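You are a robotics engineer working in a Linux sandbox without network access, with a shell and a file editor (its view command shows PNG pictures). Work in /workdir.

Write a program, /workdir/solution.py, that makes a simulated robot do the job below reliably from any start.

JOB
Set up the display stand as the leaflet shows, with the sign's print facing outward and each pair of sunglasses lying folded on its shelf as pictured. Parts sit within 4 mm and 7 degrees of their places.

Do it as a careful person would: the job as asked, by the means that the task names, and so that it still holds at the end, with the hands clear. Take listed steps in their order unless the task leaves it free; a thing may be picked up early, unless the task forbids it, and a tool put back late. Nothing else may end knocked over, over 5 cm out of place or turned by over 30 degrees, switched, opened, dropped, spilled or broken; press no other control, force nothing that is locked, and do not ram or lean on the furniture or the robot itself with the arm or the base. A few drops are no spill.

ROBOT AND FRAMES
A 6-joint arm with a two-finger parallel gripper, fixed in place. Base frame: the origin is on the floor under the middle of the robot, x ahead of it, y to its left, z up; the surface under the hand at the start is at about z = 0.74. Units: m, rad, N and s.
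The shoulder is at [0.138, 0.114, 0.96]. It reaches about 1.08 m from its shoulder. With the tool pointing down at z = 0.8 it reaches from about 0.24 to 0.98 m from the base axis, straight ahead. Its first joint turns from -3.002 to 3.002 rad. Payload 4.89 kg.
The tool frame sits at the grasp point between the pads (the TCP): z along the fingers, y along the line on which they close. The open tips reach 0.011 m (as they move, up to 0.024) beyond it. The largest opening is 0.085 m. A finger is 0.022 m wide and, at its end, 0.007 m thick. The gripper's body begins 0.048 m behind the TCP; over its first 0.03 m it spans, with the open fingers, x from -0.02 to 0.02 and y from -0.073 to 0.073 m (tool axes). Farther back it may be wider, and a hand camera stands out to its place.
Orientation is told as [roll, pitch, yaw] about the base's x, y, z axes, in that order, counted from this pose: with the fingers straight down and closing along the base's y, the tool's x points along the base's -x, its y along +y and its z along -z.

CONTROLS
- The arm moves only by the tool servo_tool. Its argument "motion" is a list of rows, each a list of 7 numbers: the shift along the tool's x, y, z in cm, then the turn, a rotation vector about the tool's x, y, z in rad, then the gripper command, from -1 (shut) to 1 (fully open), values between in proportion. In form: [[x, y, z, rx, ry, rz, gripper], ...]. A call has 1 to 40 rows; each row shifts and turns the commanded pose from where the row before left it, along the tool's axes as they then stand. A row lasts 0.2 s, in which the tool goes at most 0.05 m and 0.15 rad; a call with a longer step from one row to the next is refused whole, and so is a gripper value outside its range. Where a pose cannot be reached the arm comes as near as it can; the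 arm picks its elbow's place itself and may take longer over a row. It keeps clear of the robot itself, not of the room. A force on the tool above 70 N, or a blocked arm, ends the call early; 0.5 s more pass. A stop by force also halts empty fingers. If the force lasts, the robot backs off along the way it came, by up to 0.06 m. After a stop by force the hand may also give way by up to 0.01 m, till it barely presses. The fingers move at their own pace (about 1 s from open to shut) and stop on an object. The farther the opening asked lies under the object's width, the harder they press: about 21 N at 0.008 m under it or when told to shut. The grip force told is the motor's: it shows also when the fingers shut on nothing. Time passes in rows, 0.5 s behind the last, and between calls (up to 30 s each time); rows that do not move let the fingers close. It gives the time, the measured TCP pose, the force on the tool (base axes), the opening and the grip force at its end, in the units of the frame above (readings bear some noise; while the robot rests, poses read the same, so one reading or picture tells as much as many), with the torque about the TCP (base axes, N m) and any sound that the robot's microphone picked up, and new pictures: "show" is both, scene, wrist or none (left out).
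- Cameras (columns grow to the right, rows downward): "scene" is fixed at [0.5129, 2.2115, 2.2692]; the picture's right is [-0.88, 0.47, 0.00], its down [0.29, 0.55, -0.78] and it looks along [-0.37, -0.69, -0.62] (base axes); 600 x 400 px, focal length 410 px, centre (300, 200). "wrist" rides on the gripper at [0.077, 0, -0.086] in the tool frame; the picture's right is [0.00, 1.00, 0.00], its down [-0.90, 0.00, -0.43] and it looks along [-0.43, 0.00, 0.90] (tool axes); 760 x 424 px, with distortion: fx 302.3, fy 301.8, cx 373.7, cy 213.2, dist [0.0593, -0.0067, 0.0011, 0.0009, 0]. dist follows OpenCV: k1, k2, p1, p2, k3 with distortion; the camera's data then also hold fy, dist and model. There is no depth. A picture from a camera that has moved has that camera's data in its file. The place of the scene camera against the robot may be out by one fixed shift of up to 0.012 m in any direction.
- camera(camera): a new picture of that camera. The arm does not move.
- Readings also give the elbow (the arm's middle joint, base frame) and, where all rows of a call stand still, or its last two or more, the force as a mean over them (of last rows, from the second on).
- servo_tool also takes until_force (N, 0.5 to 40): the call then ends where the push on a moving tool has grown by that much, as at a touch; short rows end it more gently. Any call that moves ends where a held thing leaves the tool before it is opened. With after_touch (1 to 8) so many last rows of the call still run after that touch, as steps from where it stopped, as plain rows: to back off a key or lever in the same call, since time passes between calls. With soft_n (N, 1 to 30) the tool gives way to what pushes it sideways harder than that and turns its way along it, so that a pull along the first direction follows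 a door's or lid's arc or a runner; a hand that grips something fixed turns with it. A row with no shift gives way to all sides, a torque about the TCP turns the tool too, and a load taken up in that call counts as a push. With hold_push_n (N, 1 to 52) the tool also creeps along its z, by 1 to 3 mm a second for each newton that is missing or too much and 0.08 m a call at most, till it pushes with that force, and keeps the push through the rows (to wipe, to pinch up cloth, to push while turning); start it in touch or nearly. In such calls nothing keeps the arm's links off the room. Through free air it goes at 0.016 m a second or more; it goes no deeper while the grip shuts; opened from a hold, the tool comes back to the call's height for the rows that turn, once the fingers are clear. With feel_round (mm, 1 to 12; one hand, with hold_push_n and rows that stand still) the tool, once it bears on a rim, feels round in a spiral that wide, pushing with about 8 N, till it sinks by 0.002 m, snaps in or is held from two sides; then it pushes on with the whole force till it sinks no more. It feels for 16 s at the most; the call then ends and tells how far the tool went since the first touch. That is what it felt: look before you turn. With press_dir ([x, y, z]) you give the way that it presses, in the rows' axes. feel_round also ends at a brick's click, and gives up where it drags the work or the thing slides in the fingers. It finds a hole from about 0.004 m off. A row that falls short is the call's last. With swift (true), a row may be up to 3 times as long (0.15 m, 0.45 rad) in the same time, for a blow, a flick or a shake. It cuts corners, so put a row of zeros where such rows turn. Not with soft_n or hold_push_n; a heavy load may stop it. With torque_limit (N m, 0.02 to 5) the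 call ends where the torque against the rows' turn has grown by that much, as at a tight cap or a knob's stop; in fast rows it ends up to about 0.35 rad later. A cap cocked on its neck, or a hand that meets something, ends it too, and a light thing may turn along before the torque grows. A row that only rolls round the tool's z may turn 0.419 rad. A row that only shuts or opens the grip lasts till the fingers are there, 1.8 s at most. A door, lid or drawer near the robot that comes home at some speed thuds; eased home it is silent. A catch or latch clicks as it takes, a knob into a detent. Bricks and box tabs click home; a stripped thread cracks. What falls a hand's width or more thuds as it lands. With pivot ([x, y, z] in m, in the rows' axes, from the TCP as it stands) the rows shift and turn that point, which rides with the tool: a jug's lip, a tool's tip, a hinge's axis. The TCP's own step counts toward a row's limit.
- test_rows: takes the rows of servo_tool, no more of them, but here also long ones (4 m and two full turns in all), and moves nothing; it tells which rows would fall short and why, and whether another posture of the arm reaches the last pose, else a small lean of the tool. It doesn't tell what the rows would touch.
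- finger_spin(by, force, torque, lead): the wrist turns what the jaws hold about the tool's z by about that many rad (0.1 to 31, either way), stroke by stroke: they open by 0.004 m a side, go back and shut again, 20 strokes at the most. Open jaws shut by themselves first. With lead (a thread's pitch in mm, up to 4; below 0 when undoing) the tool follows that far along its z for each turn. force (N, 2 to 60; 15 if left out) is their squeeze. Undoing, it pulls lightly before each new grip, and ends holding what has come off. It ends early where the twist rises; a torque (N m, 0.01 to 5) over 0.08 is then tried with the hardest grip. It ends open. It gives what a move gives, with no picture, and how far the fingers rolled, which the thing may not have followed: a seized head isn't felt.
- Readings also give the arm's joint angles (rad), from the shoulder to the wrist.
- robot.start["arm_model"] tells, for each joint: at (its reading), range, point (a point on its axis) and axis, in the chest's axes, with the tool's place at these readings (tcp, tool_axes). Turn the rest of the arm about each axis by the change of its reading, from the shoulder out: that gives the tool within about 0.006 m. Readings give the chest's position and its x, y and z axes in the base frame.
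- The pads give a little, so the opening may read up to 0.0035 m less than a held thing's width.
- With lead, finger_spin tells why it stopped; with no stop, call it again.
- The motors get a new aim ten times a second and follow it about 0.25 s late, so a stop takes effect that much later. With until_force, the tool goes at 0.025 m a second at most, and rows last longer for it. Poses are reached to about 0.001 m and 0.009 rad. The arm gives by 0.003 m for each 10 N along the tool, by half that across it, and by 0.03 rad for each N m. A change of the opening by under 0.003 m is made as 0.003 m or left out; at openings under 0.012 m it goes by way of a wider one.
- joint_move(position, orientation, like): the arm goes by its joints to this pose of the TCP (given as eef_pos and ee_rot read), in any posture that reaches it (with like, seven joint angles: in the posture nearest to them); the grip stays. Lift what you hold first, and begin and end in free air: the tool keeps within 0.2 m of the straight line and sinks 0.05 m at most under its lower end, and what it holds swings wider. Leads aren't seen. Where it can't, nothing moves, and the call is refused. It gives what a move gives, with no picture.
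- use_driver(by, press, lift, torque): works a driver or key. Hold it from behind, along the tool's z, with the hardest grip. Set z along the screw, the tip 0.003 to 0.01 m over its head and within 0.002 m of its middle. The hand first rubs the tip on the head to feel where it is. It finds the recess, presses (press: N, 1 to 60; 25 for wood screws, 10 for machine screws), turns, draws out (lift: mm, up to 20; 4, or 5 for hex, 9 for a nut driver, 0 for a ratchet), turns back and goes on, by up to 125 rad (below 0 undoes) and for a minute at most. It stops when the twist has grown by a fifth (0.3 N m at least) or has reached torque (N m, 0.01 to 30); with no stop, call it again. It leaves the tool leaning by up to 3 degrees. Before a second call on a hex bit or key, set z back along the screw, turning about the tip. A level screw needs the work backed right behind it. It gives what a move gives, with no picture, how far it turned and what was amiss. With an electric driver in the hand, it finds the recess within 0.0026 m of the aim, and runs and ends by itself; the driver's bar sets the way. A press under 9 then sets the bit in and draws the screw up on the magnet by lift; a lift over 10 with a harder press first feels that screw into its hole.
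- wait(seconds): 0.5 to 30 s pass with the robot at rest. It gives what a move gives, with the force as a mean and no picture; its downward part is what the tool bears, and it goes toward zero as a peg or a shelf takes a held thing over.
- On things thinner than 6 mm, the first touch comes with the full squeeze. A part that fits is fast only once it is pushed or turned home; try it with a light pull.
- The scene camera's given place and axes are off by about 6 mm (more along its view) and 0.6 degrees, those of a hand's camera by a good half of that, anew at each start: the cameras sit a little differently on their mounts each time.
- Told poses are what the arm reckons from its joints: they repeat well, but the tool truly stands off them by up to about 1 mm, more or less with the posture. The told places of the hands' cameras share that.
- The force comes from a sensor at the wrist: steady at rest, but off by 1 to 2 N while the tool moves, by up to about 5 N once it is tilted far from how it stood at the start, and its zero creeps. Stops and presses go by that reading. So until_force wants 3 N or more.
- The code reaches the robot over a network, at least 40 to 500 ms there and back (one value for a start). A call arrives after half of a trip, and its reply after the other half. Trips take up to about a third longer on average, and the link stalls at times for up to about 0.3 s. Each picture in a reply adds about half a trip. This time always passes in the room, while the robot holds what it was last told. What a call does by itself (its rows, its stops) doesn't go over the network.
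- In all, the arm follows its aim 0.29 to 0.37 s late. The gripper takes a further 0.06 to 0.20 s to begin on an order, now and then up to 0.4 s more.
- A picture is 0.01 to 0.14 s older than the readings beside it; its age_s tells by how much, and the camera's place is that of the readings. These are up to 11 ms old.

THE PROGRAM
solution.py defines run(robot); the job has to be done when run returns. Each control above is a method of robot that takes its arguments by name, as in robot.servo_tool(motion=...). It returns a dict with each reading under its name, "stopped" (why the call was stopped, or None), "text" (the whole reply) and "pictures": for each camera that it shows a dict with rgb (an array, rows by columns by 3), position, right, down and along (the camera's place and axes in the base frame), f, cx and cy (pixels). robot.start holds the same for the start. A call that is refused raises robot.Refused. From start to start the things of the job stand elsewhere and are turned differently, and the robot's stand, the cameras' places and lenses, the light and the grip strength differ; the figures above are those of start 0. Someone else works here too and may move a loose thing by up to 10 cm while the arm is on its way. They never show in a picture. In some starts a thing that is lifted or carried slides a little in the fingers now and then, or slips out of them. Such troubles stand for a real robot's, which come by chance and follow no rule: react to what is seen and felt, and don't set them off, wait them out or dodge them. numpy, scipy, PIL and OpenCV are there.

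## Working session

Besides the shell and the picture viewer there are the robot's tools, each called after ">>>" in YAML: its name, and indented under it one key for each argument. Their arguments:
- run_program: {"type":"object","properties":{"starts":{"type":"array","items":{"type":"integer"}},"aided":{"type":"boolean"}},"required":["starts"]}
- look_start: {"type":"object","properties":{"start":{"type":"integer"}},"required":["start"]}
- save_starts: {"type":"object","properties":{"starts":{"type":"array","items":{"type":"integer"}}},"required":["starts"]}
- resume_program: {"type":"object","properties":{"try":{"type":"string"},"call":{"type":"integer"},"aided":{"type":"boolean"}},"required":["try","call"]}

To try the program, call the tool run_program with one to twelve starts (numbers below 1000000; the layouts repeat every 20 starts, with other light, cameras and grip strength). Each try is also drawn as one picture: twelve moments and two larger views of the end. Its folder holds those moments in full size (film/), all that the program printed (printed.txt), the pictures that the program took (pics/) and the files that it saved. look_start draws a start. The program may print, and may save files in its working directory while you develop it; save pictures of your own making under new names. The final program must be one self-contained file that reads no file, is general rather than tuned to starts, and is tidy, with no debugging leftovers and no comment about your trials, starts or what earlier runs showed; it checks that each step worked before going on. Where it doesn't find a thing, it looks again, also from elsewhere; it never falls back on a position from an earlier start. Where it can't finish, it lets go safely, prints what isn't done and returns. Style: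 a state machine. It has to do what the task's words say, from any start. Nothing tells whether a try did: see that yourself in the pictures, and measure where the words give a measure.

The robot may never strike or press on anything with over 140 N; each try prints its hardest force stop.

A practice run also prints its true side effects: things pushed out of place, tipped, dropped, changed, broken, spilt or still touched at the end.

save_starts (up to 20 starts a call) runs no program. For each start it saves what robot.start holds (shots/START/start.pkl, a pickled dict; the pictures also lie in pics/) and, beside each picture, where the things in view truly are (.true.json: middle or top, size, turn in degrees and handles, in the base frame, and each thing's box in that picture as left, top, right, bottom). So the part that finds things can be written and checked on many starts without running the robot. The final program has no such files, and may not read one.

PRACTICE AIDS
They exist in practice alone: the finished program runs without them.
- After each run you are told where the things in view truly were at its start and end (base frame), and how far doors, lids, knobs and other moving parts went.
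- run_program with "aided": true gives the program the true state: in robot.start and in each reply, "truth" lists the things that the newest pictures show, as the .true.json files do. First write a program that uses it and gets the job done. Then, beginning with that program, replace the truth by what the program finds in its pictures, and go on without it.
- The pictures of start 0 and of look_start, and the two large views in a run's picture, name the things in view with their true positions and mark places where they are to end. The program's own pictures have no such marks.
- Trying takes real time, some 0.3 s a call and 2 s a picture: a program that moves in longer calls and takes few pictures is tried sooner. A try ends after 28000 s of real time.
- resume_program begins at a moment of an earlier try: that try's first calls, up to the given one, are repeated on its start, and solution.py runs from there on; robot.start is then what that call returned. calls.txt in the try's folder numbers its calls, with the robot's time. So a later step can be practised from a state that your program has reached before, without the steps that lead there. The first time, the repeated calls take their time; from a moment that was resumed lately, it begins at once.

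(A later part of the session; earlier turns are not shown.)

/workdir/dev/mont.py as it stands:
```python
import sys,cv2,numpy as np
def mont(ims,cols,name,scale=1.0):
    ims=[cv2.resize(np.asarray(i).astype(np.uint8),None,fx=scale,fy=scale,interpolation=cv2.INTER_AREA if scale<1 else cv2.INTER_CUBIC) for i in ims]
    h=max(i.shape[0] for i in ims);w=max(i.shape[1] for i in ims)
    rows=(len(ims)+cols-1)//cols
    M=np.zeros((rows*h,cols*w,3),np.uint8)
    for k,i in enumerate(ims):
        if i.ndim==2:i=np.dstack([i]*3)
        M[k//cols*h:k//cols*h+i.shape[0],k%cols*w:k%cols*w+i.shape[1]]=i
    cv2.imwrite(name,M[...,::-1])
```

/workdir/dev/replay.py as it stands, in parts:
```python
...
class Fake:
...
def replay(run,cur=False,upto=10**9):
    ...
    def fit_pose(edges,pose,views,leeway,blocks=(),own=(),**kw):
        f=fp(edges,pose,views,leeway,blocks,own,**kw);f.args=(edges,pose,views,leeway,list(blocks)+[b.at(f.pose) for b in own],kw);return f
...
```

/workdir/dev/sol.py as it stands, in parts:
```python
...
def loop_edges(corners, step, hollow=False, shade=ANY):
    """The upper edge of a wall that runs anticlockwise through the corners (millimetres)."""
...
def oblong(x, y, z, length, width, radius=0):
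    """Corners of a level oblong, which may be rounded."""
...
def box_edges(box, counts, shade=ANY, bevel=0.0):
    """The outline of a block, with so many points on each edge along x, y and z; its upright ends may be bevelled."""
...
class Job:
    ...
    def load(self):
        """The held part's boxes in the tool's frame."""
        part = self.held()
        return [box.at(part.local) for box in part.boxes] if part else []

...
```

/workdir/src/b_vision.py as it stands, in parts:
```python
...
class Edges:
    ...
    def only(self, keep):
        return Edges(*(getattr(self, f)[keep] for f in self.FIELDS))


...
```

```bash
        hand = self.hand(self.arm.opening)
        load = [box.grown(5 * MM).skin(6 * MM) for box in self.load()]
        return np.concatenate([hand.fingers[::3], hand.body] + load)

    def travel(self, target, speed=0.2):
        """Goes to a pose, up and over whatever is in the way."""
        start, points, solids = self.arm.aim, self.bulk(), self.solids(self.held())
        height = max(start[2, 3], target[2, 3])
        while True:
            rise, over = (shifted(pose, UP * (height - pose[2, 3])) for pose in (start, target))
            swept = [carry(pose, points) for pose in between(rise, over, np.linspace(0, 1, 14))]
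            room = min(min(clearance(some, solids), some[:, 2].min() - BASE_TOP) for some in swept)
            if height > 1.15 or room > 0.012:
                break
            height += 0.01
        corners = [pose for pose in (rise, over) if min(gap(pose, start)[0], gap(pose, target)[0]) > 2 * MM]
        return self.arm.move(*map(within_reach, corners), target, speed=speed)

    def cost(self, pose, opening, solids):
        """How awkward it is to come straight down to a tool pose; from 20 on it cannot be done."""
        hand = self.hand(opening)
        fingers = np.concatenate([carry(pose, hand.fingers) + UP * height for height in (0, 0.04)])
        room = min(clearance(fingers, solids), clearance(carry(pose, hand.body), solids) - 5 * MM,
                   clearance(wrist(pose)[1], solids) - 0.06)
        _, twist, stretch = posture(pose)
        lean = np.pi - slant(pose)
        beyond = abs(twist) > WRIST_RANGE - 0.5 * lean or stretch > FULL_STRETCH or lean > 68 * DEG
        return 3 * ramp(room, 5 * MM, 0) + 20 * (room < -0.5 * MM) + 0.2 * abs(twist) + 50 * beyond

    def plan(self, part):
        """The cost of the best grip on a loose part, that grip, and the seat's twin that goes with it."""
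        around, beside = self.solids(part) + self.snags, self.solids(part, part.support)
        choices = [(np.inf, None, 0)]
        for grip in part.way(part.pose).grips:
            pick = self.cost(part.pose @ grip.pose, grip.opening, around) + grip.cost
            if grip.lands is not None:
                choices.append((pick, grip, 0))
            elif pick < min(choice[0] for choice in choices):
                choices += [(pick + self.cost(seat @ grip.pose, grip.release, beside), grip, twin)
                            for twin, seat in enumerate(part.alike(part.seat()))]
        return min(choices, key=lambda choice: choice[0])

    def plan_landing(self):
        """A rest for the held part on a bare patch of the table, and the tool's poses that leave it there."""
        part, grip, solids = self.part, self.grip, self.solids(self.part)
        places, room = self.clearings
        room = np.min([room] + [box.distance(places) for box in solids], 0)
        far = np.maximum(np.abs(np.linalg.norm(places[:, :2], axis=1) - 0.6) - 0.14, 0)
        merit = np.minimum(room, 0.12) - 0.5 * far - 0.03 * np.linalg.norm(places - part.pose[:3, 3], axis=1)
        place = places[merit.argmax()] * [1, 1, 0]
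        rests = [shifted(rest, place) for rest in part.lying(TABLE, 360, 20, turn(x=(grip.lands or 0) * DEG))]
        return min(((rest, grip.landing(rest, part.local)) for rest in rests),
                   key=lambda way: max(self.cost(pose, grip.release, solids) for pose in way[1][::4]))

    def set_down(self):
        """Leaves the held part on a bare patch of the table."""
        arm, part = self.arm, self.part
        rest, path = self.plan_landing()
        note("landing", part, extra=(np.round(rest[:3, 3], 3), self.grip.lands, len(path)))
        self.travel(shifted(path[0], UP * 0.035), speed=0.15)
        if self.holding():
            arm.move(shifted(path[0], -UP * 0.015), speed=0.012, until_force=3.5)
            note("landed", part, extra=(np.round((arm.pose - path[0])[2, 3] / MM, 1), arm.reading["ft_force"]))
        if self.holding() and len(path) > 1:
            offsets = np.linspace(arm.pose[2, 3] - path[0][2, 3], 0, len(path))
            arm.move(*[shifted(pose, UP * up) for pose, up in zip(path, offsets)][1:], speed=0.025, until_force=15)
            note("laid", part, extra=arm.reading["text"])
        part.put(part.pose if not self.holding() else rest)
        arm.set_opening(self.grip.release)
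        arm.rise(0.05, speed=0.05)

    # ------------------------------------------------------------ looking

    def look(self):
        return self.arm.look(self.load())

    def view_from(self, pose):
        """A picture from this pose, or from as near it as the hand has room and reach."""
        points, solids = self.bulk(), self.solids(self.held())
        pose = within_reach(pose)
        while clearance(carry(pose, points), solids) < 8 * MM and pose[2, 3] < 1.15:
            pose = within_reach(shifted(pose, UP * 0.01))
        self.travel(pose)
        return self.look()

    def sweep(self):
        """Pictures of the table on both sides of the base."""
        sides = heading(self.base.pose[:3, 3]) + np.linspace(-40, 40, 7) * DEG
        targets = [turn(z=side) @ [radius, 0, TABLE] for side, radius in zip(sides, (0.68, 0.57) * 4)]
        return [self.view_from(viewpoint(target, 0.49, side, 15 * DEG)) for target, side in zip(targets, sides)]

    def look_round(self, spot, distance=0.32):
        """Pictures of one place from four sides."""
        return [self.view_from(viewpoint(spot, distance, heading(spot) + yaw * DEG, tilt * DEG))
                for yaw, tilt in ((80, 22), (0, 25), (0, 0), (-80, 22))]

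    def refit(self, part, views, leeway, pose=None, **options):
        """Fits a part; others may hide its edges, and so may the block that a post or the sign stands in."""
        pose, held = part.pose if pose is None else pose, part.holder is self.arm
        blocks = [box.grown(1.5 * MM) for box in self.solids(part, self.base, self.leaflet, self.held(), *self.trays)]
        if isinstance(part, (Post, Sign)) and not held and slant(pose) < 20 * DEG:
            blocks.append(Box([-0.06, -0.06, 0], [0.06, 0.06, BASE_TOP + MM], frame([*pose[:2, 3], 0])))
        return fit_pose((part if held else part.way(pose)).edges, pose, views, leeway, blocks, held=held, **options)

    def refit_loose(self, part, views, pose=None, share=1.0):
        """Fits a loose part with a share of its play; it is taken to lie flat unless it plainly leans."""
        pose = part.pose if pose is None else pose
        way = part.way(pose)
        play = np.multiply(way.play, share)
        fit = self.refit(part, views, play, pose, axes=pose[:3, :3] @ way.lean.T)
        lean = np.cross(fit.pose[:3, :3] @ way.lean[2], UP)
        if 0.01 * DEG < np.linalg.norm(lean) < 3 * DEG:
            fit = self.refit(part, views, play * (0.5, 0.5, 0.5, 0, 0, 0.5), swung(fit.pose, fit.pose[:3, 3], lean))
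        fit.pose = part.corrected(fit.pose, views)
        return fit

    def refit_held(self, view):
        """Finds how the part lies between the fingers; it is taken to have slid only where the picture says so.

        A post shows too few ends for that, so its slide is left to the touch on the base.
        """
        part, tool = self.part, self.arm.pose
        options = {"axes": tool[:3, :3], "about": carry(tool, UP * 5 * MM)}
        fit = self.refit(part, [view], part.slack, tool @ self.hold, **options)
        note("held", part, fit, tool, old=tool @ self.hold)
        if fit.quality < 0.75 and part not in self.posts:
            slim = part is self.sign
            starts = [shifted(tool @ frame(rot=turn(y=pitch * DEG)) @ self.hold, -UP * drop * MM)
                      for drop in (0, 10, 20) for pitch in ((0,) if slim else (0, -10, 10, -20, 20))]
            leeway = np.maximum(part.slack, (0, 0, 5, 0, 0, 0) if slim else (3, 0, 5, 0, 6, 0))
            slid = max((self.refit(part, [view], leeway, pose, **options) for pose in starts), key=lambda f: f.quality)
            note("  wide", part, slid, tool, old=tool @ self.hold)
            if slid.quality > max(fit.quality + 0.15, 0.7):
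                fit, self.hold = slid, inverse(tool) @ slid.pose
        if fit.quality > 0.5:
            part.put(fit.pose, self.arm)
        return fit.quality > (0.35 if part in self.posts else 0.5)

    def refit_stand(self, views, pose=None, leeway=(3, 3, 0.3, 0, 0, 2)):
        """Fits the base together with what is mounted on it."""
        base, mounted = self.base, self.mounted()
        edges = sum((part.edges.at(part.local) for part in mounted), base.edges)
        own = [box.at(part.local) for part in mounted for box in part.boxes[:1 if part in self.glasses else None]]
        own = [box.grown(-0.7 * MM) for box in own + base.boxes]
        blocks = [box.grown(2 * MM) for box in self.solids(base, self.leaflet, self.held(), *self.trays, *mounted)]
        fit = fit_pose(edges, base.pose if pose is None else pose, views, leeway, blocks, own)
        note("stand", base, fit)
        if fit.quality > 0.65:
            base.put(fit.pose)
        return fit.quality > 0.65

    def locate_stand(self, views):
        """Fits the stand where it was, or else where these views show it."""
        if self.refit_stand(views):
            return True
        marks = self.base.marks + [(part.marks[0][0], carry(part.local, part.marks[0][1])) for part in self.mounted()]
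        places = Chart(views, self.base.pose[:3, 3], 0.2, 4 * MM).search(marks, self.base.rests, 4)
        return any(self.refit_stand(views, pose, (6, 6, 0.5, 0, 0, 4)) for _, pose in places)

    def locate_tray(self, tray, views):
        """Fits a tray where it was, or else round a part that stands in it."""
        if tray.pose is not None:
            fit = self.refit(tray, views, (2, 2, 0.3, 0, 0, 1))
            tray.put(fit.pose if fit.quality > 0.7 else tray.pose if fit.shown < 0.3 else None)
        for part in self.parts:
            if tray.pose is None and part.tray is tray and part.holder is None and part.pose is not None:
                place = part.pose[:3, 3] * [1, 1, 0] + UP * (TABLE + part.home[2, 3])
                poses = [frame(place, turn(z=angle * DEG)) @ inverse(part.home) for angle in range(0, 360, 10)]
                fit = max((self.refit(tray, views[:7], (2, 2, 0.3, 0, 0, 3), pose, about=place) for pose in poses),
                          key=lambda fit: fit.quality * min(fit.shown, 0.5))
                note("found", tray, fit)
                tray.put(fit.pose if fit.quality > 0.7 else None)

    def guesses(self, part):
        """How a loose part may lie, in rounds from likely to odd: as laid out, flat on something, leaning."""
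        yield [(part, part.rests, (1.2, 1.2, 0.2, 0, 0, 1))]
        floors = [TABLE + 3 * MM, TRAY_FLOOR + 12 * MM, BASE_TOP]
        floors += [shelf.heights(shelf.pose)[1] for shelf in self.shelves if shelf.holder is self.base]
        ways = [part, *part.falls]
        yield [(way, [rest for floor in floors for rest in part.lying(floor, 360, 6, way.lean)], 1.2) for way in ways]
        leans = [turn(*axis * angle * DEG) for axis in np.eye(3)[:2] for angle in (-40, -25, -12, 12, 25, 40)]
        yield [(way, [rest for lean in leans for floor in floors[:3:2] for rest in
                      part.lying(floor, 360, 8, lean @ way.lean)], 1.5) for way in ways]

    def locate(self, part, chart):
        """Searches a chart for a loose part; one that has been handled may lie in any way."""
        skip = [self.base, *self.trays] + ([] if part in self.shelves else self.shelves)
        chart.ignore([box.grown(4 * MM) for box in self.solids(*skip)])
        best, found = 0.45, None
        if ("insert", part) in self.tries:
            fit = self.refit_loose(part, chart.views, part.seat())
            best, found = (fit.quality, fit) if fit.quality > 0.65 else (best, None)
        for number, guesses in enumerate(self.guesses(part)):
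            if best > 0.68 and (number > 1 or ("approach", part) not in self.tries):
                break
            for way, rests, share in guesses:
                for score, pose in chart.search(way.marks, rests, 4):
                    for angle in ((0, 30, 60) if way in self.posts else (0,)) if score > max(best, 0.6) else ():
                        fit = self.refit_loose(part, chart.views, pose @ frame(rot=turn(z=angle * DEG)), share)
                        if score * fit.quality > best + 0.03 * number:
                            best, found = score * fit.quality, fit
        if found:
            part.put(found.pose)
            note("found", part, found, extra="merit %.2f slant %.0f" % (best, slant(found.pose) / DEG))

    def take_stock(self, chart):
        """Finds the loose parts that a chart covers or that are missing, and then the trays."""
        loose = [part for part in self.glasses + self.shelves + [self.sign] + self.posts[::-1]
                 if part.holder is None and (part.pose is None or chart.covers(part.pose))]
        for part in loose:
            if part.pose is not None:
                fit = self.refit_loose(part, chart.views)
                part.put(fit.pose if fit.quality > 0.65 else part.pose if fit.shown < 0.3 else None)
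        for part in loose:
            if part.pose is None:
                self.locate(part, chart)
        for tray in self.trays:
            if tray.pose is None or chart.covers(tray.pose, 0.1):
                self.locate_tray(tray, chart.views)

    # ------------------------------------------------------------ states: getting to know the table

    def find_base(self):
        """Looks round from the start, and straight at whatever may be the base."""
        base, views = self.base, []
        start = shifted(self.arm.pose, UP * max(0.0, 1.1 - self.arm.pose[2, 3]))
        self.arm.move(start)
        for pan, yaw in ((0, 0), (0, -70), (0, -140), (0, 70), (-35, 0), (35, 0)):
            pose = swung(swung(start, start[:3, 3], UP * yaw * DEG), np.zeros(3), UP * pan * DEG)
            for _ in range(2):
                self.arm.move(pose)
                views.append(self.look())
                self.arm.camera.balance(views)
                places = Chart(views, start[:3, 3], 0.6, 4 * MM).search(base.marks, base.rests, 4)
                for _, place in places:
                    fit = self.refit(base, views[-1:], (10, 10, 6, 0.5, 0.5, 4), place)
                    if fit.quality > 0.85 and fit.shown > 0.5:
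                        base.put(fit.pose)
                        return self.learn_camera
                score, place = places[0]
                note("base?", base, extra=(round(score, 2), np.round(place[:3, 3], 3)))
                if score < 0.6:
                    break
                pose = within_reach(viewpoint(place[:3, 3], 0.48, heading(place[:3, 3]), 15 * DEG))
        return self.give_up

    def learn_camera(self):
        """Surveys the table, then learns the camera's seat from views all round the base."""
        if not self.may_try("learn", 3):
            return self.give_up
        camera, base = self.arm.camera, self.base
        camera.mount = CAMERA_MOUNT
        views = self.sweep()
        camera.balance(views)
        chart = Chart(views, base.pose[:3, 3], 0.55, 4 * MM)
        self.leaflet.put(chart.search(self.leaflet.marks, self.leaflet.rests, 1)[0][1])
        base.put(chart.search(base.marks, base.rests, 1)[0][1])
        top = carry(base.pose, UP * base.TOP * MM)
        for yaw, tilt, distance in ((90, 25, 0.27), (0, 30, 0.25), (0, 0, 0.3), (-90, 25, 0.27), (-160, 10, 0.27)):
            views.append(self.view_from(viewpoint(top, distance, heading(top) + yaw * DEG, tilt * DEG)))
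        fits = [self.refit(base, [view], (10, 10, 6, 0.5, 0.5, 4)) for view in views]
        good = [i for i, fit in enumerate(fits) if fit.quality > 0.7 and fit.shown > 0.4]
        if len(views) - 5 not in good[-5:-4]:
            return self.learn_camera
        fit = calibrate(camera, base.edges, [views[i] for i in good], [fits[i].pose for i in good])
        note("calibrated", base, fit)
        if fit.quality < 0.7:
            return self.learn_camera
        base.put(fit.pose)
        chart = Chart(views, base.pose[:3, 3], 0.55, 4 * MM)
        self.clearings = chart.clearings(TABLE)
        self.take_stock(chart)
        return self.choose

    def survey(self):
        """Looks over the whole table again."""
        if not self.may_try("survey", 3):
            return self.give_up
        self.arm.set_opening(MAX_OPENING)
        views = self.sweep()
        self.locate_stand(views)
        self.take_stock(Chart(views, self.base.pose[:3, 3], 0.55, 4 * MM))
        return self.choose

    def seek(self):
        """Looks for the part round the place where it last was."""
        if not self.may_try("seek", 12):
            return self.give_up
        spot = np.array([*self.part.pose[:2, 3], BASE_TOP])
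        self.part.put(self.part.pose)
        self.snags = []
        self.travel(shifted(self.arm.aim, UP * 0.04))
        self.arm.set_opening(MAX_OPENING)
        views = self.look_round(spot)
        self.part.put(None)
        if gap(frame(spot), self.base.pose)[0] < 0.2:
            self.locate_stand(views)
        self.take_stock(Chart(views, spot, 0.16, 3 * MM))
        return self.choose

    # ------------------------------------------------------------ states: one part after the other

    def choose(self):
        """Takes up the leaflet's next step."""
        for part in self.parts:
            if part.holder is None and self.seated(part, 1 + 0.3 * (self.tries.get(("insert", part), 0) > 2)):
                part.put(part.pose, self.base)
        part = next((part for part in self.parts if part.holder is not self.base), None)
        if part is not self.part:
            self.part, self.snags = part, []
        if part is None:
            return self.inspect
        if part in self.shelves and ("approach", part) not in self.tries:
            self.deal_shelves()
        return self.survey if part.pose is None else self.approach

    def deal_shelves(self):
        """The shelves are all alike: the next one is the one that is easiest to take."""
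        waiting = [shelf for shelf in self.shelves if shelf.holder is None]
        found = [shelf.pose for shelf in waiting if shelf.pose is not None]

        def deal(first):
            for shelf, pose in zip(waiting, found[first:] + found[:first] + [None] * len(waiting)):
                shelf.put(pose)
            return self.plan(self.part)[0]

        if found:
            deal(min(range(len(found)), key=deal))

    def approach(self):
        """Looks at the part from one side of its grip and from just above it."""
        if not self.may_try("approach", 16):
            return self.give_up
        part = self.part
        cost, self.grip, self.twin = self.plan(part)
        note("plan", part, extra="%s %.1f" % (self.grip and self.grip.lands, cost))
        if cost > 20:
            return self.seek if self.snags else self.nudge
        self.arm.set_opening(self.grip.opening)
        self.views = []
        for aside, above, share in ((0.06, 0.06, (1, 1, 0.2, 0.2, 0.2, 1)), (0, 0.012, 1)):
            pick = part.pose @ self.grip.pose
            tips = carry(pick, self.hand(self.grip.opening).fingers)[:, 2].min()
            pose = shifted(pick, UP * (part.heights(part.pose)[1] + above - tips))
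            solids, points = self.solids(), self.bulk()
            pose = max((pose @ frame([0, side * aside, 0]) for side in (1, -1)),
                       key=lambda pose: clearance(carry(pose, points), solids))
            self.views.append(self.view_from(pose))
            fit = self.refit_loose(part, self.views, share=share)
            note("near", part, fit)
            if fit.latest < 0.62:
                return self.seek
            turned = min(gap(part.pose, pose)[1] for pose in part.alike(fit.pose))
            part.put(min(part.alike(fit.pose), key=lambda pose: gap(part.pose, pose)[1]))
            if turned > 25 * DEG:
                return self.choose
        return self.grasp

    def grasp(self):
        """Comes down round the part, shuts the fingers and lifts it out."""
        arm, part, grip = self.arm, self.part, self.grip
        pick, unladen = part.pose @ grip.pose, arm.weight
        above = shifted(pick, UP * (arm.aim[2, 3] - pick[2, 3]))
        if not arm.move(above, pick, speed=0.025, until_force=5) and gap(arm.pose, pick)[0] > 2.5 * MM:
            note("bumped", part, extra=arm.reading["text"])
            return self.back_off
        fit = self.refit_loose(part, self.views + [self.look()], share=0.4)
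        note("between", part, fit)
        if fit.latest < 0.6:
            return self.back_off
        part.put(min(part.alike(fit.pose), key=lambda pose: gap(part.pose, pose)[1]))
        distance, angle = gap(pick, part.pose @ grip.pose)
        if distance > 0.7 * MM or angle > DEG:
            arm.move(part.pose @ grip.pose, speed=0.02, until_force=5)
        arm.set_opening(0)
        note("gripped", part, extra=(arm.opening, arm.reading["finger_force"], arm.reading["ft_force"]))
        if not self.holding():
            arm.set_opening(grip.opening)
            return self.back_off
        self.hold = grip.squared(inverse(arm.pose) @ part.pose)
        arm.rise(6 * MM, speed=0.02)
        if arm.weight - unladen > 4.2:
            note("STUCK", part, extra=arm.weight - unladen)
            arm.rise(-6 * MM, speed=0.02, until_force=12)
            arm.set_opening(grip.opening)
            return self.seek
        part.put(arm.pose @ self.hold, arm)
        arm.rise(0.028, speed=0.04)
        if not self.holding():
            return self.lost
        if grip.lands is not None:
            return self.put_aside
        return self.bring if self.refit_held(self.look()) or not self.may_try("doubt", 1) else self.put_aside

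    def back_off(self):
        """Leaves a grip that did not work, and keeps the fingertips away from that place."""
        arm = self.arm
        self.snags += [box.at(arm.pose) for box in (
            Box(tip.low + UP * 0.037, tip.high + UP * 0.02) for tip in finger_boxes(arm.opening)[::4])]
        arm.rise(0.05, speed=0.05)
        return self.approach

    def bring(self):
        """Carries the part to just beside its seat and looks at both."""
        if not self.may_try("bring", 14):
            return self.give_up
        part = self.part
        stand, goal = self.base.pose, self.goal()
        aside = unit((goal @ inverse(part.local))[:3, 0] * [1, 1, 0]) * -0.016
        arrived = self.travel(shifted(goal, UP * (part.depth + 0.025) + aside) @ inverse(part.local), speed=0.15)
        if not self.holding():
            return self.lost
        if not arrived:
            self.arm.rise(0.04)
            return self.find_stand
        view = self.look()
        if not self.refit_held(view) and self.may_try("doubt", 2):
            return self.put_aside
        view.load = [box.at(view.tool).grown(2 * MM) for box in self.load()]
        if not self.refit_stand([view]) and self.may_try("find stand", 2):
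            return self.find_stand
        if gap(stand, self.base.pose)[0] > 4 * MM:
            return self.bring
        return self.touch_down if part.support is self.base else self.insert

    def find_stand(self):
        """Looks for the stand from farther away, with the part still in the hand."""
        views = self.look_round(self.base.pose[:3, 3], 0.42)
        if not self.holding():
            return self.lost
        return self.bring if self.locate_stand(views) else self.put_aside

    def touch_down(self):
        """Stands a post or the sign on the base: the touch tells how far it sticks out, the picture how it leans."""
        arm, part = self.arm, self.part
        top = self.base.heights(self.base.pose)[1]
        arm.rise(top - part.heights(part.pose)[0] - 0.015, speed=0.012, until_force=4)
        if not self.holding():
            return self.lost
        view = self.look()
        touching = shifted(part.pose, UP * (top - part.heights(part.pose)[0]))
        fit = self.refit(part, [view], (0.5, 0.5, 0.3, 0.5, 1.5, 1), touching,
                         axes=view.tool[:3, :3], about=carry(view.tool, UP * 5 * MM))
        note("touch", part, fit, view.tool)
        part.put(fit.pose if fit.quality > 0.6 else touching, arm)
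        self.hold = part.local
        self.refit_stand([view])
        arm.rise(4 * MM, speed=0.02)
        return self.insert

    def insert(self):
        """Lowers the part into its seat by feel."""
        arm, part = self.arm, self.part
        if not self.may_try("insert", 8):
            return self.give_up
        home = self.goal() @ inverse(part.local)
        over = shifted(home, UP * (part.depth + 4 * MM))
        arm.move(shifted(over, UP * max(0.0, arm.aim[2, 3] - over[2, 3])), over, speed=0.025, until_force=6)
        short, felt = np.inf, not part.depth
        for _ in range(6):
            before = short
            arm.move(shifted(home, -UP * 6 * MM), speed=0.008, until_force=9 if part.depth else 4)
            if not self.holding():
                return self.lost
            short = arm.pose[2, 3] - home[2, 3]
            note("down", part, extra=(np.float64(round(short / MM, 1)), arm.reading["ft_force"], bool(arm.reading["stopped"])))
            if short < 2.5 * MM or before - short < MM and (felt or short < part.depth / 2):
                break
            if before - short < MM:
                felt = True
                arm.send([np.zeros(6)] * 4, hold_push_n=10, feel_round=3, press_dir=(-arm.aim[2, :3]).tolist())
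                note("felt", part, extra=(arm.reading.get("the tool went since the first touch"), bool(arm.reading["stopped"])))
                home[:2, 3] = arm.pose[:2, 3]
        if short < max(part.depth / 2, 6 * MM):
            return self.release
        arm.rise(0.025, speed=0.04)
        return self.bring if self.tries["insert", part] % 2 else self.put_aside

    def release(self):
        """Lets go, draws back and looks at how the part sits."""
        arm, part = self.arm, self.part
        part.put(part.pose)
        arm.set_opening(self.grip.release)
        arm.rise(0.085)
        view = self.look()
        self.refit_stand([view])
        goal = self.goal()
        if isinstance(part, Post):
            foot = carry(goal, UP * (10 - part.top) * MM)
            fit = self.refit(part, [view], (0.3, 0.3, 1, 1.5, 1.5, 2), goal, about=foot)
        else:
            fit = self.refit(part, [view], (2, 2, 1, 1.5, 1.5, 2), goal)
        note("placed", part, fit, goal, old=goal)
        part.put(fit.pose)
        return self.choose if fit.quality > 0.65 and self.seated(part) else self.seek

    # ------------------------------------------------------------ states: mishaps and the end

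    def lost(self):
        """The part has left the fingers."""
        note("LOST", self.part, extra=self.arm.reading["text"])
        self.part.put(frame([*self.part.pose[:2, 3], TABLE], self.part.pose[:3, :3]))
        return self.seek

    def put_aside(self):
        """Sets the held part down to take it afresh; a fallen one is turned towards upright on the way."""
        self.set_down()
        return self.seek

    def nudge(self):
        """Pushes a part that cannot be taken as it lies, just under its top and towards its underside."""
        arm, part, opening = self.arm, self.part, 0.06
        corners = np.concatenate([box.corners() for box in part.solids()])
        way = -unit(part.pose[:3, 2] * [1, 1, 0])
        along = (corners - part.pose[:3, 3]) @ way
        middle = part.pose[:3, 3] * [1, 1, 0] + UP * (corners[:, 2].max() - 8 * MM + tip_reach(opening))
        rot = min((turn(z=heading(side * way)) @ FINGERS_DOWN for side in (1, -1)),
                  key=lambda rot: abs(posture(frame(middle, rot))[1]))
        start, end = (frame(middle + way * share, rot) for share in (along.min() - 0.015, along.max() - 0.008))
        self.travel(shifted(start, UP * 0.04))
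        arm.set_opening(opening)
        arm.move(start, end, speed=0.02, until_force=6)
        note("nudged", part, extra=arm.reading["text"])
        return self.seek

    def inspect(self):
        """Looks the finished stand over; whatever is not in its place is taken up again."""
        self.arm.set_opening(MAX_OPENING)
        views = self.look_round(self.base.pose[:3, 3] + UP * 0.07)
        self.locate_stand(views)
        for part in self.shelves + self.glasses:
            fit = self.refit(part, views, (2, 2, 0.1, 0.1, 0.1, 2))
            note("final", part, fit, part.seat(), old=min(part.alike(part.seat()), key=lambda s: gap(s, fit.pose)[1]))
            part.put(fit.pose, self.base)
            if fit.quality < 0.5 or not self.seated(part, 1.3):
                self.part = part
                part.put(part.pose)
                return self.seek
        return self.park

    def give_up(self):
        if self.held():
            self.set_down()
        print("Not done:", ", ".join(part.name for part in self.parts if part.holder is not self.base))
        return self.park

    def park(self):
        """Lifts the hand clear of everything."""
        self.arm.move(within_reach(shifted(self.arm.aim, UP * max(0.0, 1.05 - self.arm.aim[2, 3]))), speed=0.1)


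def run(robot):
    Job(robot).run()
E
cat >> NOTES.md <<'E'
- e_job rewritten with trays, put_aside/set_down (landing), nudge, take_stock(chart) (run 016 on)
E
python3 - <<'E'
import re
s=open('/workdir/dev/harness.py').read()
s=s.replace("""    c = [t for t in things() if key in t['name'] and 'tray' not in t['name']]""","""    c = [t for t in things() if key in t['name'] and ('tray' in t['name']) == ('tray' in part.name)]""")
open('/workdir/dev/harness.py','w').write(s)
E
dev/build.sh dev/harness.py && CUR=1 timeout 500 python3 dev/replay.py 015_start11 | head -40
```

```text
DIVERGED at 37
 27 calibrated base     q0.95 s0.00 at [ 0.524  -0.3084  0.7548] yaw 28.3 E[-0.6 -1.3  0.8] 0 t0 
 27 found      yellow su q0.95 s1.00 at [ 0.4047 -0.578   0.7635] yaw -138.8 E[0.9 0.6 0.5] 0 t1 merit 0.75 slant 0
 27 found      teal sung q0.92 s1.00 at [ 0.351  -0.5156  0.7649] yaw -139.1 E[ 0.4  0.4 -0.1] -0 t0 merit 0.78 slant 0
 27 found      pink sung q0.98 s1.00 at [ 0.2957 -0.4525  0.7636] yaw -138.8 E[1.2 0.9 0.6] 0 t1 merit 0.82 slant 0
 27 found      sh-short  q0.92 s1.00 at [ 0.6777 -0.0651  0.757 ] yaw 42.9 E[-0.2 -1.3  1. ] -0 t0 merit 0.88 slant 0
 27 found      sh-medium q0.87 s1.00 at [ 0.7346 -0.1263  0.7571] yaw 42.8 E[ 0.3 -2.   1.1] -0 t0 merit 0.83 slant 0
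 27 found      sh-tall p q0.84 s1.00 at [ 0.7922 -0.1876  0.7565] yaw 42.6 E[ 0.5 -2.6  0.5] -0 t0 merit 0.79 slant 0
 27 found      sign     q0.93 s0.57 at [ 0.2585 -0.596   0.7762] yaw 131.1 E[-0.4  1.   0.2] 0 t0 merit 0.78 slant 0
 27 found      tall post q0.94 s0.68 at [ 0.8828 -0.1017  0.8051] yaw 53.2 E[ 0.5 -1.8  0.1] 10 t0 merit 0.64 slant 0
 27 found      medium po q0.91 s0.65 at [ 0.8257 -0.0413  0.7874] yaw 30.2 merit 0.74 slant 0
 27 found      short pos q0.89 s0.54 at [0.7697 0.02   0.77  ] yaw 34.8 merit 0.78 slant 0
 27 found      post tray q0.73 s0.84 at [ 0.7552 -0.1055  0.7405] yaw -137.0 E[  0.2   0.5 -10.5] -0 t0 
 27 found      sample tr q0.86 s1.00 at [ 0.3256 -0.5355  0.7397] yaw -139.1 E[ 2.8 -0.5 -9.3] -0 t0 
 27 plan       short pos None 0.2
 30 near       short pos q0.73 s0.54 d[ 0.7  0.8 -0. ] r[   0.     0.  -171.8] E[-1.6  1.8  0. ] -0 t0 
 32 near       short pos q0.71 s0.62 d[-0.8 -0.2 -0.3] r[   0.    0. -180.] E[-0.9  1.4 -0.3] -0 t0 
 34 between    short pos q0.69 s0.62 d[0.3 0.2 0.1] r[   0.    0. -180.] E[-1.3  1.4 -0.2] -0 t0 
 35 gripped    short pos (0.0123, 41.2, [-0.4, 2.2, 1.3])
 36 STUCK      short pos 6.9
```

```bash
cd /workdir && cat > dev/t_survey.py <<'E'
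import sys,time
from replay import *
for run in sys.argv[1:]:
    t=time.time()
    S,job,cap=replay(run,True,40)
    print(run,'%.0fs'%(time.time()-t))
    for l in S.LOG:
        if 'tray' in l or 'sample' in l or 'base?' in l or 'near' in l[:14] or 'between' in l or ('merit' in l and float(l.split('merit')[1].split()[0])<.72): print('  ',l[:130])
    del S,job,cap
E
timeout 580 python3 dev/t_survey.py 015_start13 015_start14 015_start16 015_start17 015_start18 015_start19 015_start30
```

```text
DIVERGED at 37
015_start13 10s
    27 found      post tray q0.84 s0.85 at [ 0.6846 -0.105   0.7404] yaw -135.0 
    27 found      sample tr q0.89 s1.00 at [ 0.266  -0.5238  0.7407] yaw -132.8 
    30 near       short pos q1.00 s0.54 d[-0.4 -1.3 -0.3] r[  0.    0.  177.8] E[ 1.2  0.6 -0.1] -0 t0 
    32 near       short pos q0.83 s0.62 d[-0.2  1.3  0.5] r[   0.    0. -180.] E[ 0.4 -0.5  0.4] -0 t0 
    34 between    short pos q0.85 s0.62 d[-0.1  0.3  0.2] r[   0.    0. -180.] E[ 0.3 -0.7  0.7] -0 t0 
DIVERGED at 37
015_start14 9s
    27 found      post tray q0.87 s0.98 at [ 0.5795 -0.1271  0.7408] yaw -134.8 E[  0.4  -0.3 -10.2] 0 t0 
    27 found      sample tr q0.92 s1.00 at [ 0.1511 -0.55    0.7407] yaw -146.9 E[-0.1  0.1 -8.3] 0 t0 
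    30 near       short pos q0.85 s0.54 d[-0.9 -0.2 -0.1] r[  0.   0. 176.] E[ 0.1 -1.   0.1] 0 t0 
    32 near       short pos q0.85 s0.62 d[ 0.8 -0.  -0.9] r[   0.    0. -180.] E[-0.4 -0.4 -0.8] 0 t0 
    34 between    short pos q0.83 s0.62 d[-0.   0.   0.2] r[   0.    0. -180.] E[-0.4 -0.4 -0.6] 0 t0 
DIVERGED at 37
015_start16 10s
    27 found      tall post q0.87 s0.68 at [ 0.8105 -0.0969  0.8049] yaw 34.3 E[-0.4  0.4 -0.1] -11 t0 merit 0.71 slant 0
    27 found      post tray q0.71 s0.88 at [ 0.6826 -0.1055  0.7396] yaw -135.3 
    27 found      sample tr q0.90 s1.00 at [ 0.2723 -0.5156  0.7392] yaw -135.0 
    30 near       short pos q1.00 s0.54 d[-0.1 -1.4 -0.4] r[   0.     0.  -178.8] E[ 1.4  0.9 -0.5] -0 t0 
    32 near       short pos q0.73 s0.62 d[-0.   1.5  0.8] r[   0.    0. -180.] E[ 0.3 -0.3  0.4] -0 t0 
    34 between    short pos q0.78 s0.62 d[-0.1 -0.1 -0.8] r[   0.    0. -180.] E[ 0.4 -0.2 -0.4] -0 t0 
DIVERGED at 37
015_start17 10s
    27 found      post tray q0.78 s0.94 at [ 0.6214 -0.0969  0.7394] yaw -136.8 E[  2.5  -2.5 -11.6] 0 t0 
    27 found      sample tr q0.87 s1.00 at [ 0.198  -0.5123  0.7394] yaw -138.6 E[ 1.7 -1.1 -9.6] 0 t0 
    30 near       short pos q1.00 s0.54 d[-0.1 -1.1 -0.4] r[ 0.   0.  -1.8] E[-0.1  0.3 -0.1] -1 t0 
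    32 near       short pos q0.77 s0.62 d[-0.2  1.3  0.2] r[ 0.   0.  90.9] E[-0.4 -0.9  0.1] 0 t0 
    34 between    short pos q0.82 s0.62 d[-0.   0.3  0.1] r[ 0.  0. 90.] E[-0.6 -1.1  0.3] 0 t0 
015_start18 1s
     3 base?      base     (0.57, array([1.13 , 0.028, 0.754]))
     5 base?      base     (0.61, array([ 0.302, -0.036,  0.754]))
     7 base?      base     (0.62, array([ 0.298, -0.032,  0.754]))
     9 base?      base     (0.61, array([ 0.318, -0.04 ,  0.754]))
015_start19 23s
    27 found      yellow su q0.84 s1.00 at [ 0.4047 -0.4839  0.7626] yaw -141.5 E[-0.6  0.4 -0.4] -0 t1 merit 0.61 slant 0
    27 found      teal sung q0.75 s1.00 at [ 0.354  -0.4191  0.764 ] yaw -141.2 E[-0.7  0.7 -1. ] 1 t0 merit 0.61 slant 0
    27 found      post tray q0.72 s0.82 at [ 0.7495 -0.0349  0.7404] yaw -137.8 E[ -0.4  -1.2 -10.6] 0 t0 
    27 found      sample tr q0.75 s1.00 at [ 0.33   -0.4373  0.7406] yaw -141.7 E[-0.4 -0.6 -8.4] 0 t0 
    30 near       short pos q0.85 s0.54 d[ 0.8  0.2 -0.2] r[   0.     0.  -176.3] E[-1.3 -0.  -0.4] 0 t0 
    32 near       short pos q0.79 s0.62 d[-1.   0.1  1.2] r[   0.    0. -180.] E[-0.6 -0.8  0.8] 0 t0 
    34 between    short pos q0.72 s0.62 d[-0.1  0.1 -0.3] r[   0.    0. -180.] E[-0.6 -0.9  0.5] 0 t0 
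    37 near       short pos q0.96 s0.54 d[-0.6 -0.7 -0.5] r[   0.    0. -180.] E[ 0.3 -0.7  0.3] 0 t0 
    39 near       short pos q0.71 s0.62 d[-0.1  0.9 -0.2] r[   0.    0. -180.] E[-0.2 -1.4  0.1] 0 t0 
DIVERGED at 39
015_start30 11s
     3 base?      base     (0.59, array([1.026, 0.123, 0.754]))
    29 found      yellow su q0.86 s1.00 at [ 0.3195 -0.5846  0.7622] yaw -135.7 E[ 0.7  0.1 -0.8] 0 t1 merit 0.70 slant 0
    29 found      post tray q0.85 s0.91 at [ 0.6489 -0.1404  0.7406] yaw -135.0 E[  0.4  -1.2 -10.4] 0 t0 
    29 found      sample tr q0.93 s1.00 at [ 0.2406 -0.5453  0.7406] yaw -136.0 E[-0.2 -0.8 -8.4] 0 t0 
    32 near       short pos q0.96 s0.54 d[ 0.1 -0.9 -0.4] r[   0.     0.  -174.3] E[ 0.9  0.5 -0.5] 0 t0 
    34 near       short pos q0.81 s0.62 d[-0.2  0.9 -0.2] r[   0.    0. -180.] E[ 0.4 -0.3 -0.7] 0 t0 
    36 between    short pos q0.78 s0.62 d[-0.  -0.  -0.3] r[   0.    0. -180.] E[ 0.5 -0.2 -1. ] 0 t0 
```

```bash
cd /workdir && python3 - <<'E'
import json,glob
for n in range(20):
    f=glob.glob(f'shots/{n}/pics/*scene*.true.json')
    if not f: continue
    d=json.load(open(f[0])); T=d if isinstance(d,list) else d.get('things',d)
    import pickle
    s=pickle.load(open(f'shots/{n}/start.pkl','rb'))
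    b=[t for t in T if 'base' in t['name']]
    print(n,s['eef_pos'],b[0].get('centre') if b else None)
E
CUR=1 CROP=230,530,60,360 SC=2 COLS=3 python3 dev/replay.py 015_start19 30:near 32:near 34:between
```

```text
0 [0.4638, -0.1131, 1.0736] [0.514, -0.316, 0.754]
1 [0.527, -0.1803, 1.0408] [0.521, -0.223, 0.754]
2 [0.4015, -0.2867, 0.9945] [0.503, -0.185, 0.754]
3 [0.5954, -0.0748, 1.0542] [0.447, 0.128, 0.754]
4 [0.5024, -0.1399, 1.0108] [0.496, -0.254, 0.754]
5 [0.5444, 0.0054, 0.9883] [0.491, -0.245, 0.754]
6 [0.4885, -0.1941, 1.0517] [0.417, -0.448, 0.754]
7 [0.3955, -0.391, 0.9886] [0.466, -0.358, 0.754]
8 [0.2445, -0.4418, 1.0088] [0.425, -0.319, 0.754]
9 [0.5421, -0.1318, 1.0556] [0.49, -0.245, 0.754]
10 [0.2396, -0.4155, 1.0877] [0.427, -0.332, 0.754]
11 [0.4661, -0.169, 1.0476] [0.524, -0.307, 0.754]
12 [0.1699, -0.4023, 1.0634] [0.521, -0.24, 0.754]
13 [0.5965, -0.0762, 1.0384] [0.485, -0.348, 0.754]
14 [0.3902, -0.3243, 1.0048] [0.381, -0.319, 0.754]
15 [0.4461, -0.0446, 0.9913] [0.383, -0.364, 0.754]
16 [0.2884, -0.3336, 1.0646] [0.479, -0.316, 0.754]
17 [0.1257, -0.5385, 1.019] [0.454, -0.312, 0.754]
18 [0.5699, 0.0957, 1.0924] [0.467, -0.357, 0.754]
19 [0.4773, -0.3319, 1.0141] [0.512, -0.241, 0.754]
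```

View /workdir/dev/a.png

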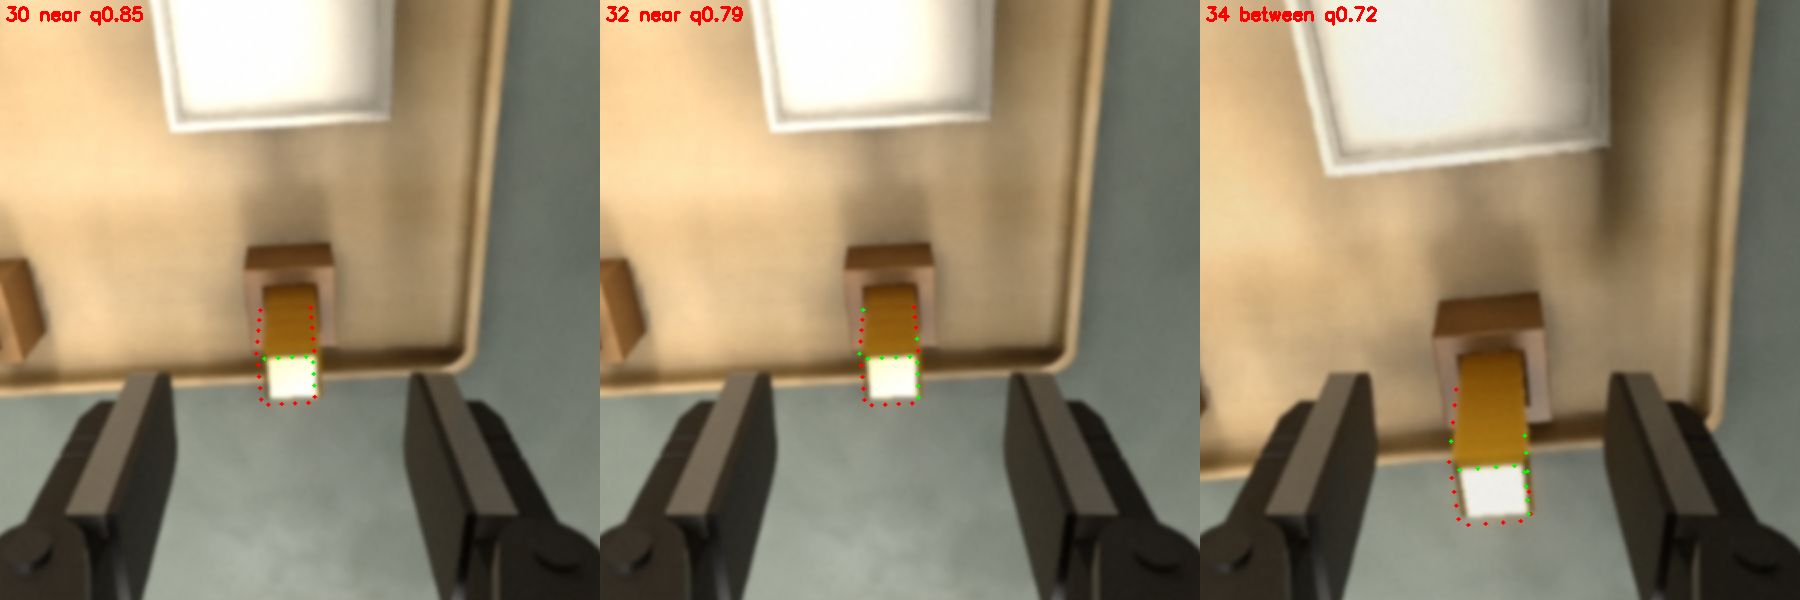

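```bash
cd /workdir && cat > dev/t_top.py <<'E'
import sys,time,collections
from replay import *
res=collections.defaultdict(list)
for run in sys.argv[1:]:
    S,job,cap=replay(run,False,92)
    def model(part,size,bevel,both=False,drop=.0):
        top=part.top
        o=S.box_edges(part.boxes[0],(6,6,8+int(top*2)//20),S.YELLOWER,bevel*S.MM)
        if size==0: return o
        e=o.only(o.points[:,2]<(top-1)*S.MM)
        return e+S.loop_edges(S.oblong(0,0,top-drop,size,size),3*S.MM)
    for n,tag,part,fit in cap:
        if part in job.posts and tag in('between','held','touch','placed'):
            e,p,views,l,b,kw=fit.args
            for key in ((0,.7),(11.4,.7),(10.8,.7),(10.4,.7),(10.0,.7),(10.4,1.1),(10.8,1.1)):
                f=S.fit_pose(model(part,*key),p,views,l,b,**kw)
                res[tag,key].append((f.quality,f.latest,*(views[-1].tool[:3,:3].T@(f.pose-p)[:3,3]*1000)))
    del S,job,cap
for k,v in sorted(res.items()):
    v=np.array(v);print(k,'q %.2f min %.2f latest %.2f min %.2f'%(v[:,0].mean(),v[:,0].min(),v[:,1].mean(),v[:,1].min()),'d',v[:,2:].mean(0).round(2),v[:,2:].std(0).round(2))
E
timeout 580 python3 dev/t_top.py 015_start13 015_start14 015_start16 015_start17 015_start19 015_start30 014_start10 014_start3
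```

```text
('between', (0, 0.7)) q 0.88 min 0.67 latest 0.83 min 0.50 d [ 0.05  0.06 -0.13] [0.16 0.12 0.43]
('between', (10.0, 0.7)) q 0.74 min 0.59 latest 0.67 min 0.42 d [-0.46 -0.17 -0.41] [0.38 0.34 0.45]
('between', (10.4, 0.7)) q 0.76 min 0.64 latest 0.70 min 0.54 d [-0.38 -0.11 -0.38] [0.34 0.32 0.46]
('between', (10.4, 1.1)) q 0.76 min 0.64 latest 0.70 min 0.54 d [-0.38 -0.11 -0.38] [0.34 0.32 0.46]
('between', (10.8, 0.7)) q 0.76 min 0.65 latest 0.70 min 0.54 d [-0.1  -0.03 -0.31] [0.25 0.21 0.43]
('between', (10.8, 1.1)) q 0.76 min 0.65 latest 0.70 min 0.54 d [-0.1  -0.03 -0.31] [0.25 0.21 0.43]
('between', (11.4, 0.7)) q 0.83 min 0.68 latest 0.84 min 0.58 d [ 0.12  0.07 -0.1 ] [0.23 0.16 0.48]
('held', (0, 0.7)) q 0.95 min 0.16 latest 0.95 min 0.16 d [-0.09  0.19  0.15] [0.64 0.16 0.34]
('held', (10.0, 0.7)) q 0.93 min 0.12 latest 0.93 min 0.12 d [-0.13  0.19  0.03] [0.67 0.16 0.33]
('held', (10.4, 0.7)) q 0.93 min 0.17 latest 0.93 min 0.17 d [-0.15  0.18  0.08] [0.67 0.16 0.29]
('held', (10.4, 1.1)) q 0.92 min 0.17 latest 0.92 min 0.17 d [0.02 0.19 0.11] [0.68 0.16 0.31]
('held', (10.8, 0.7)) q 0.91 min 0.15 latest 0.91 min 0.15 d [-0.06  0.18  0.14] [0.74 0.16 0.32]
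('held', (10.8, 1.1)) q 0.91 min 0.15 latest 0.91 min 0.15 d [0.12 0.19 0.14] [0.73 0.16 0.32]
('held', (11.4, 0.7)) q 0.92 min 0.12 latest 0.92 min 0.12 d [0.01 0.19 0.23] [0.67 0.16 0.32]
('placed', (0, 0.7)) q 0.99 min 0.93 latest 0.99 min 0.93 d [ 0.1  -0.05  0.07] [0.21 0.13 0.96]
('placed', (10.0, 0.7)) q 0.94 min 0.85 latest 0.94 min 0.85 d [ 0.03 -0.05  0.29] [0.31 0.1  0.61]
('placed', (10.4, 0.7)) q 0.96 min 0.88 latest 0.96 min 0.88 d [ 0.08 -0.04  0.42] [0.32 0.12 0.73]
('placed', (10.4, 1.1)) q 0.96 min 0.88 latest 0.96 min 0.88 d [ 0.08 -0.04  0.42] [0.32 0.12 0.73]
('placed', (10.8, 0.7)) q 0.97 min 0.86 latest 0.97 min 0.86 d [ 0.13 -0.02  0.52] [0.33 0.12 0.92]
('placed', (10.8, 1.1)) q 0.97 min 0.86 latest 0.97 min 0.86 d [ 0.13 -0.02  0.52] [0.33 0.12 0.92]
('placed', (11.4, 0.7)) q 0.94 min 0.79 latest 0.94 min 0.79 d [0.12 0.   0.92] [0.23 0.13 0.69]
('touch', (0, 0.7)) q 0.99 min 0.90 latest 0.99 min 0.90 d [ 0.47 -0.01  0.24] [0.29 0.08 0.14]
('touch', (10.0, 0.7)) q 0.98 min 0.93 latest 0.98 min 0.93 d [ 0.25 -0.01  0.1 ] [0.28 0.08 0.12]
('touch', (10.4, 0.7)) q 0.98 min 0.93 latest 0.98 min 0.93 d [ 0.25 -0.01  0.12] [0.28 0.08 0.11]
('touch', (10.4, 1.1)) q 0.97 min 0.90 latest 0.97 min 0.90 d [ 0.39 -0.01  0.13] [0.28 0.08 0.12]
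('touch', (10.8, 0.7)) q 0.97 min 0.85 latest 0.97 min 0.85 d [ 0.36 -0.01  0.17] [0.4  0.08 0.12]
('touch', (10.8, 1.1)) q 0.96 min 0.86 latest 0.96 min 0.86 d [ 0.5  -0.    0.19] [0.4  0.08 0.12]
('touch', (11.4, 0.7)) q 0.96 min 0.82 latest 0.96 min 0.82 d [ 0.48 -0.01  0.2 ] [0.31 0.08 0.11]
```

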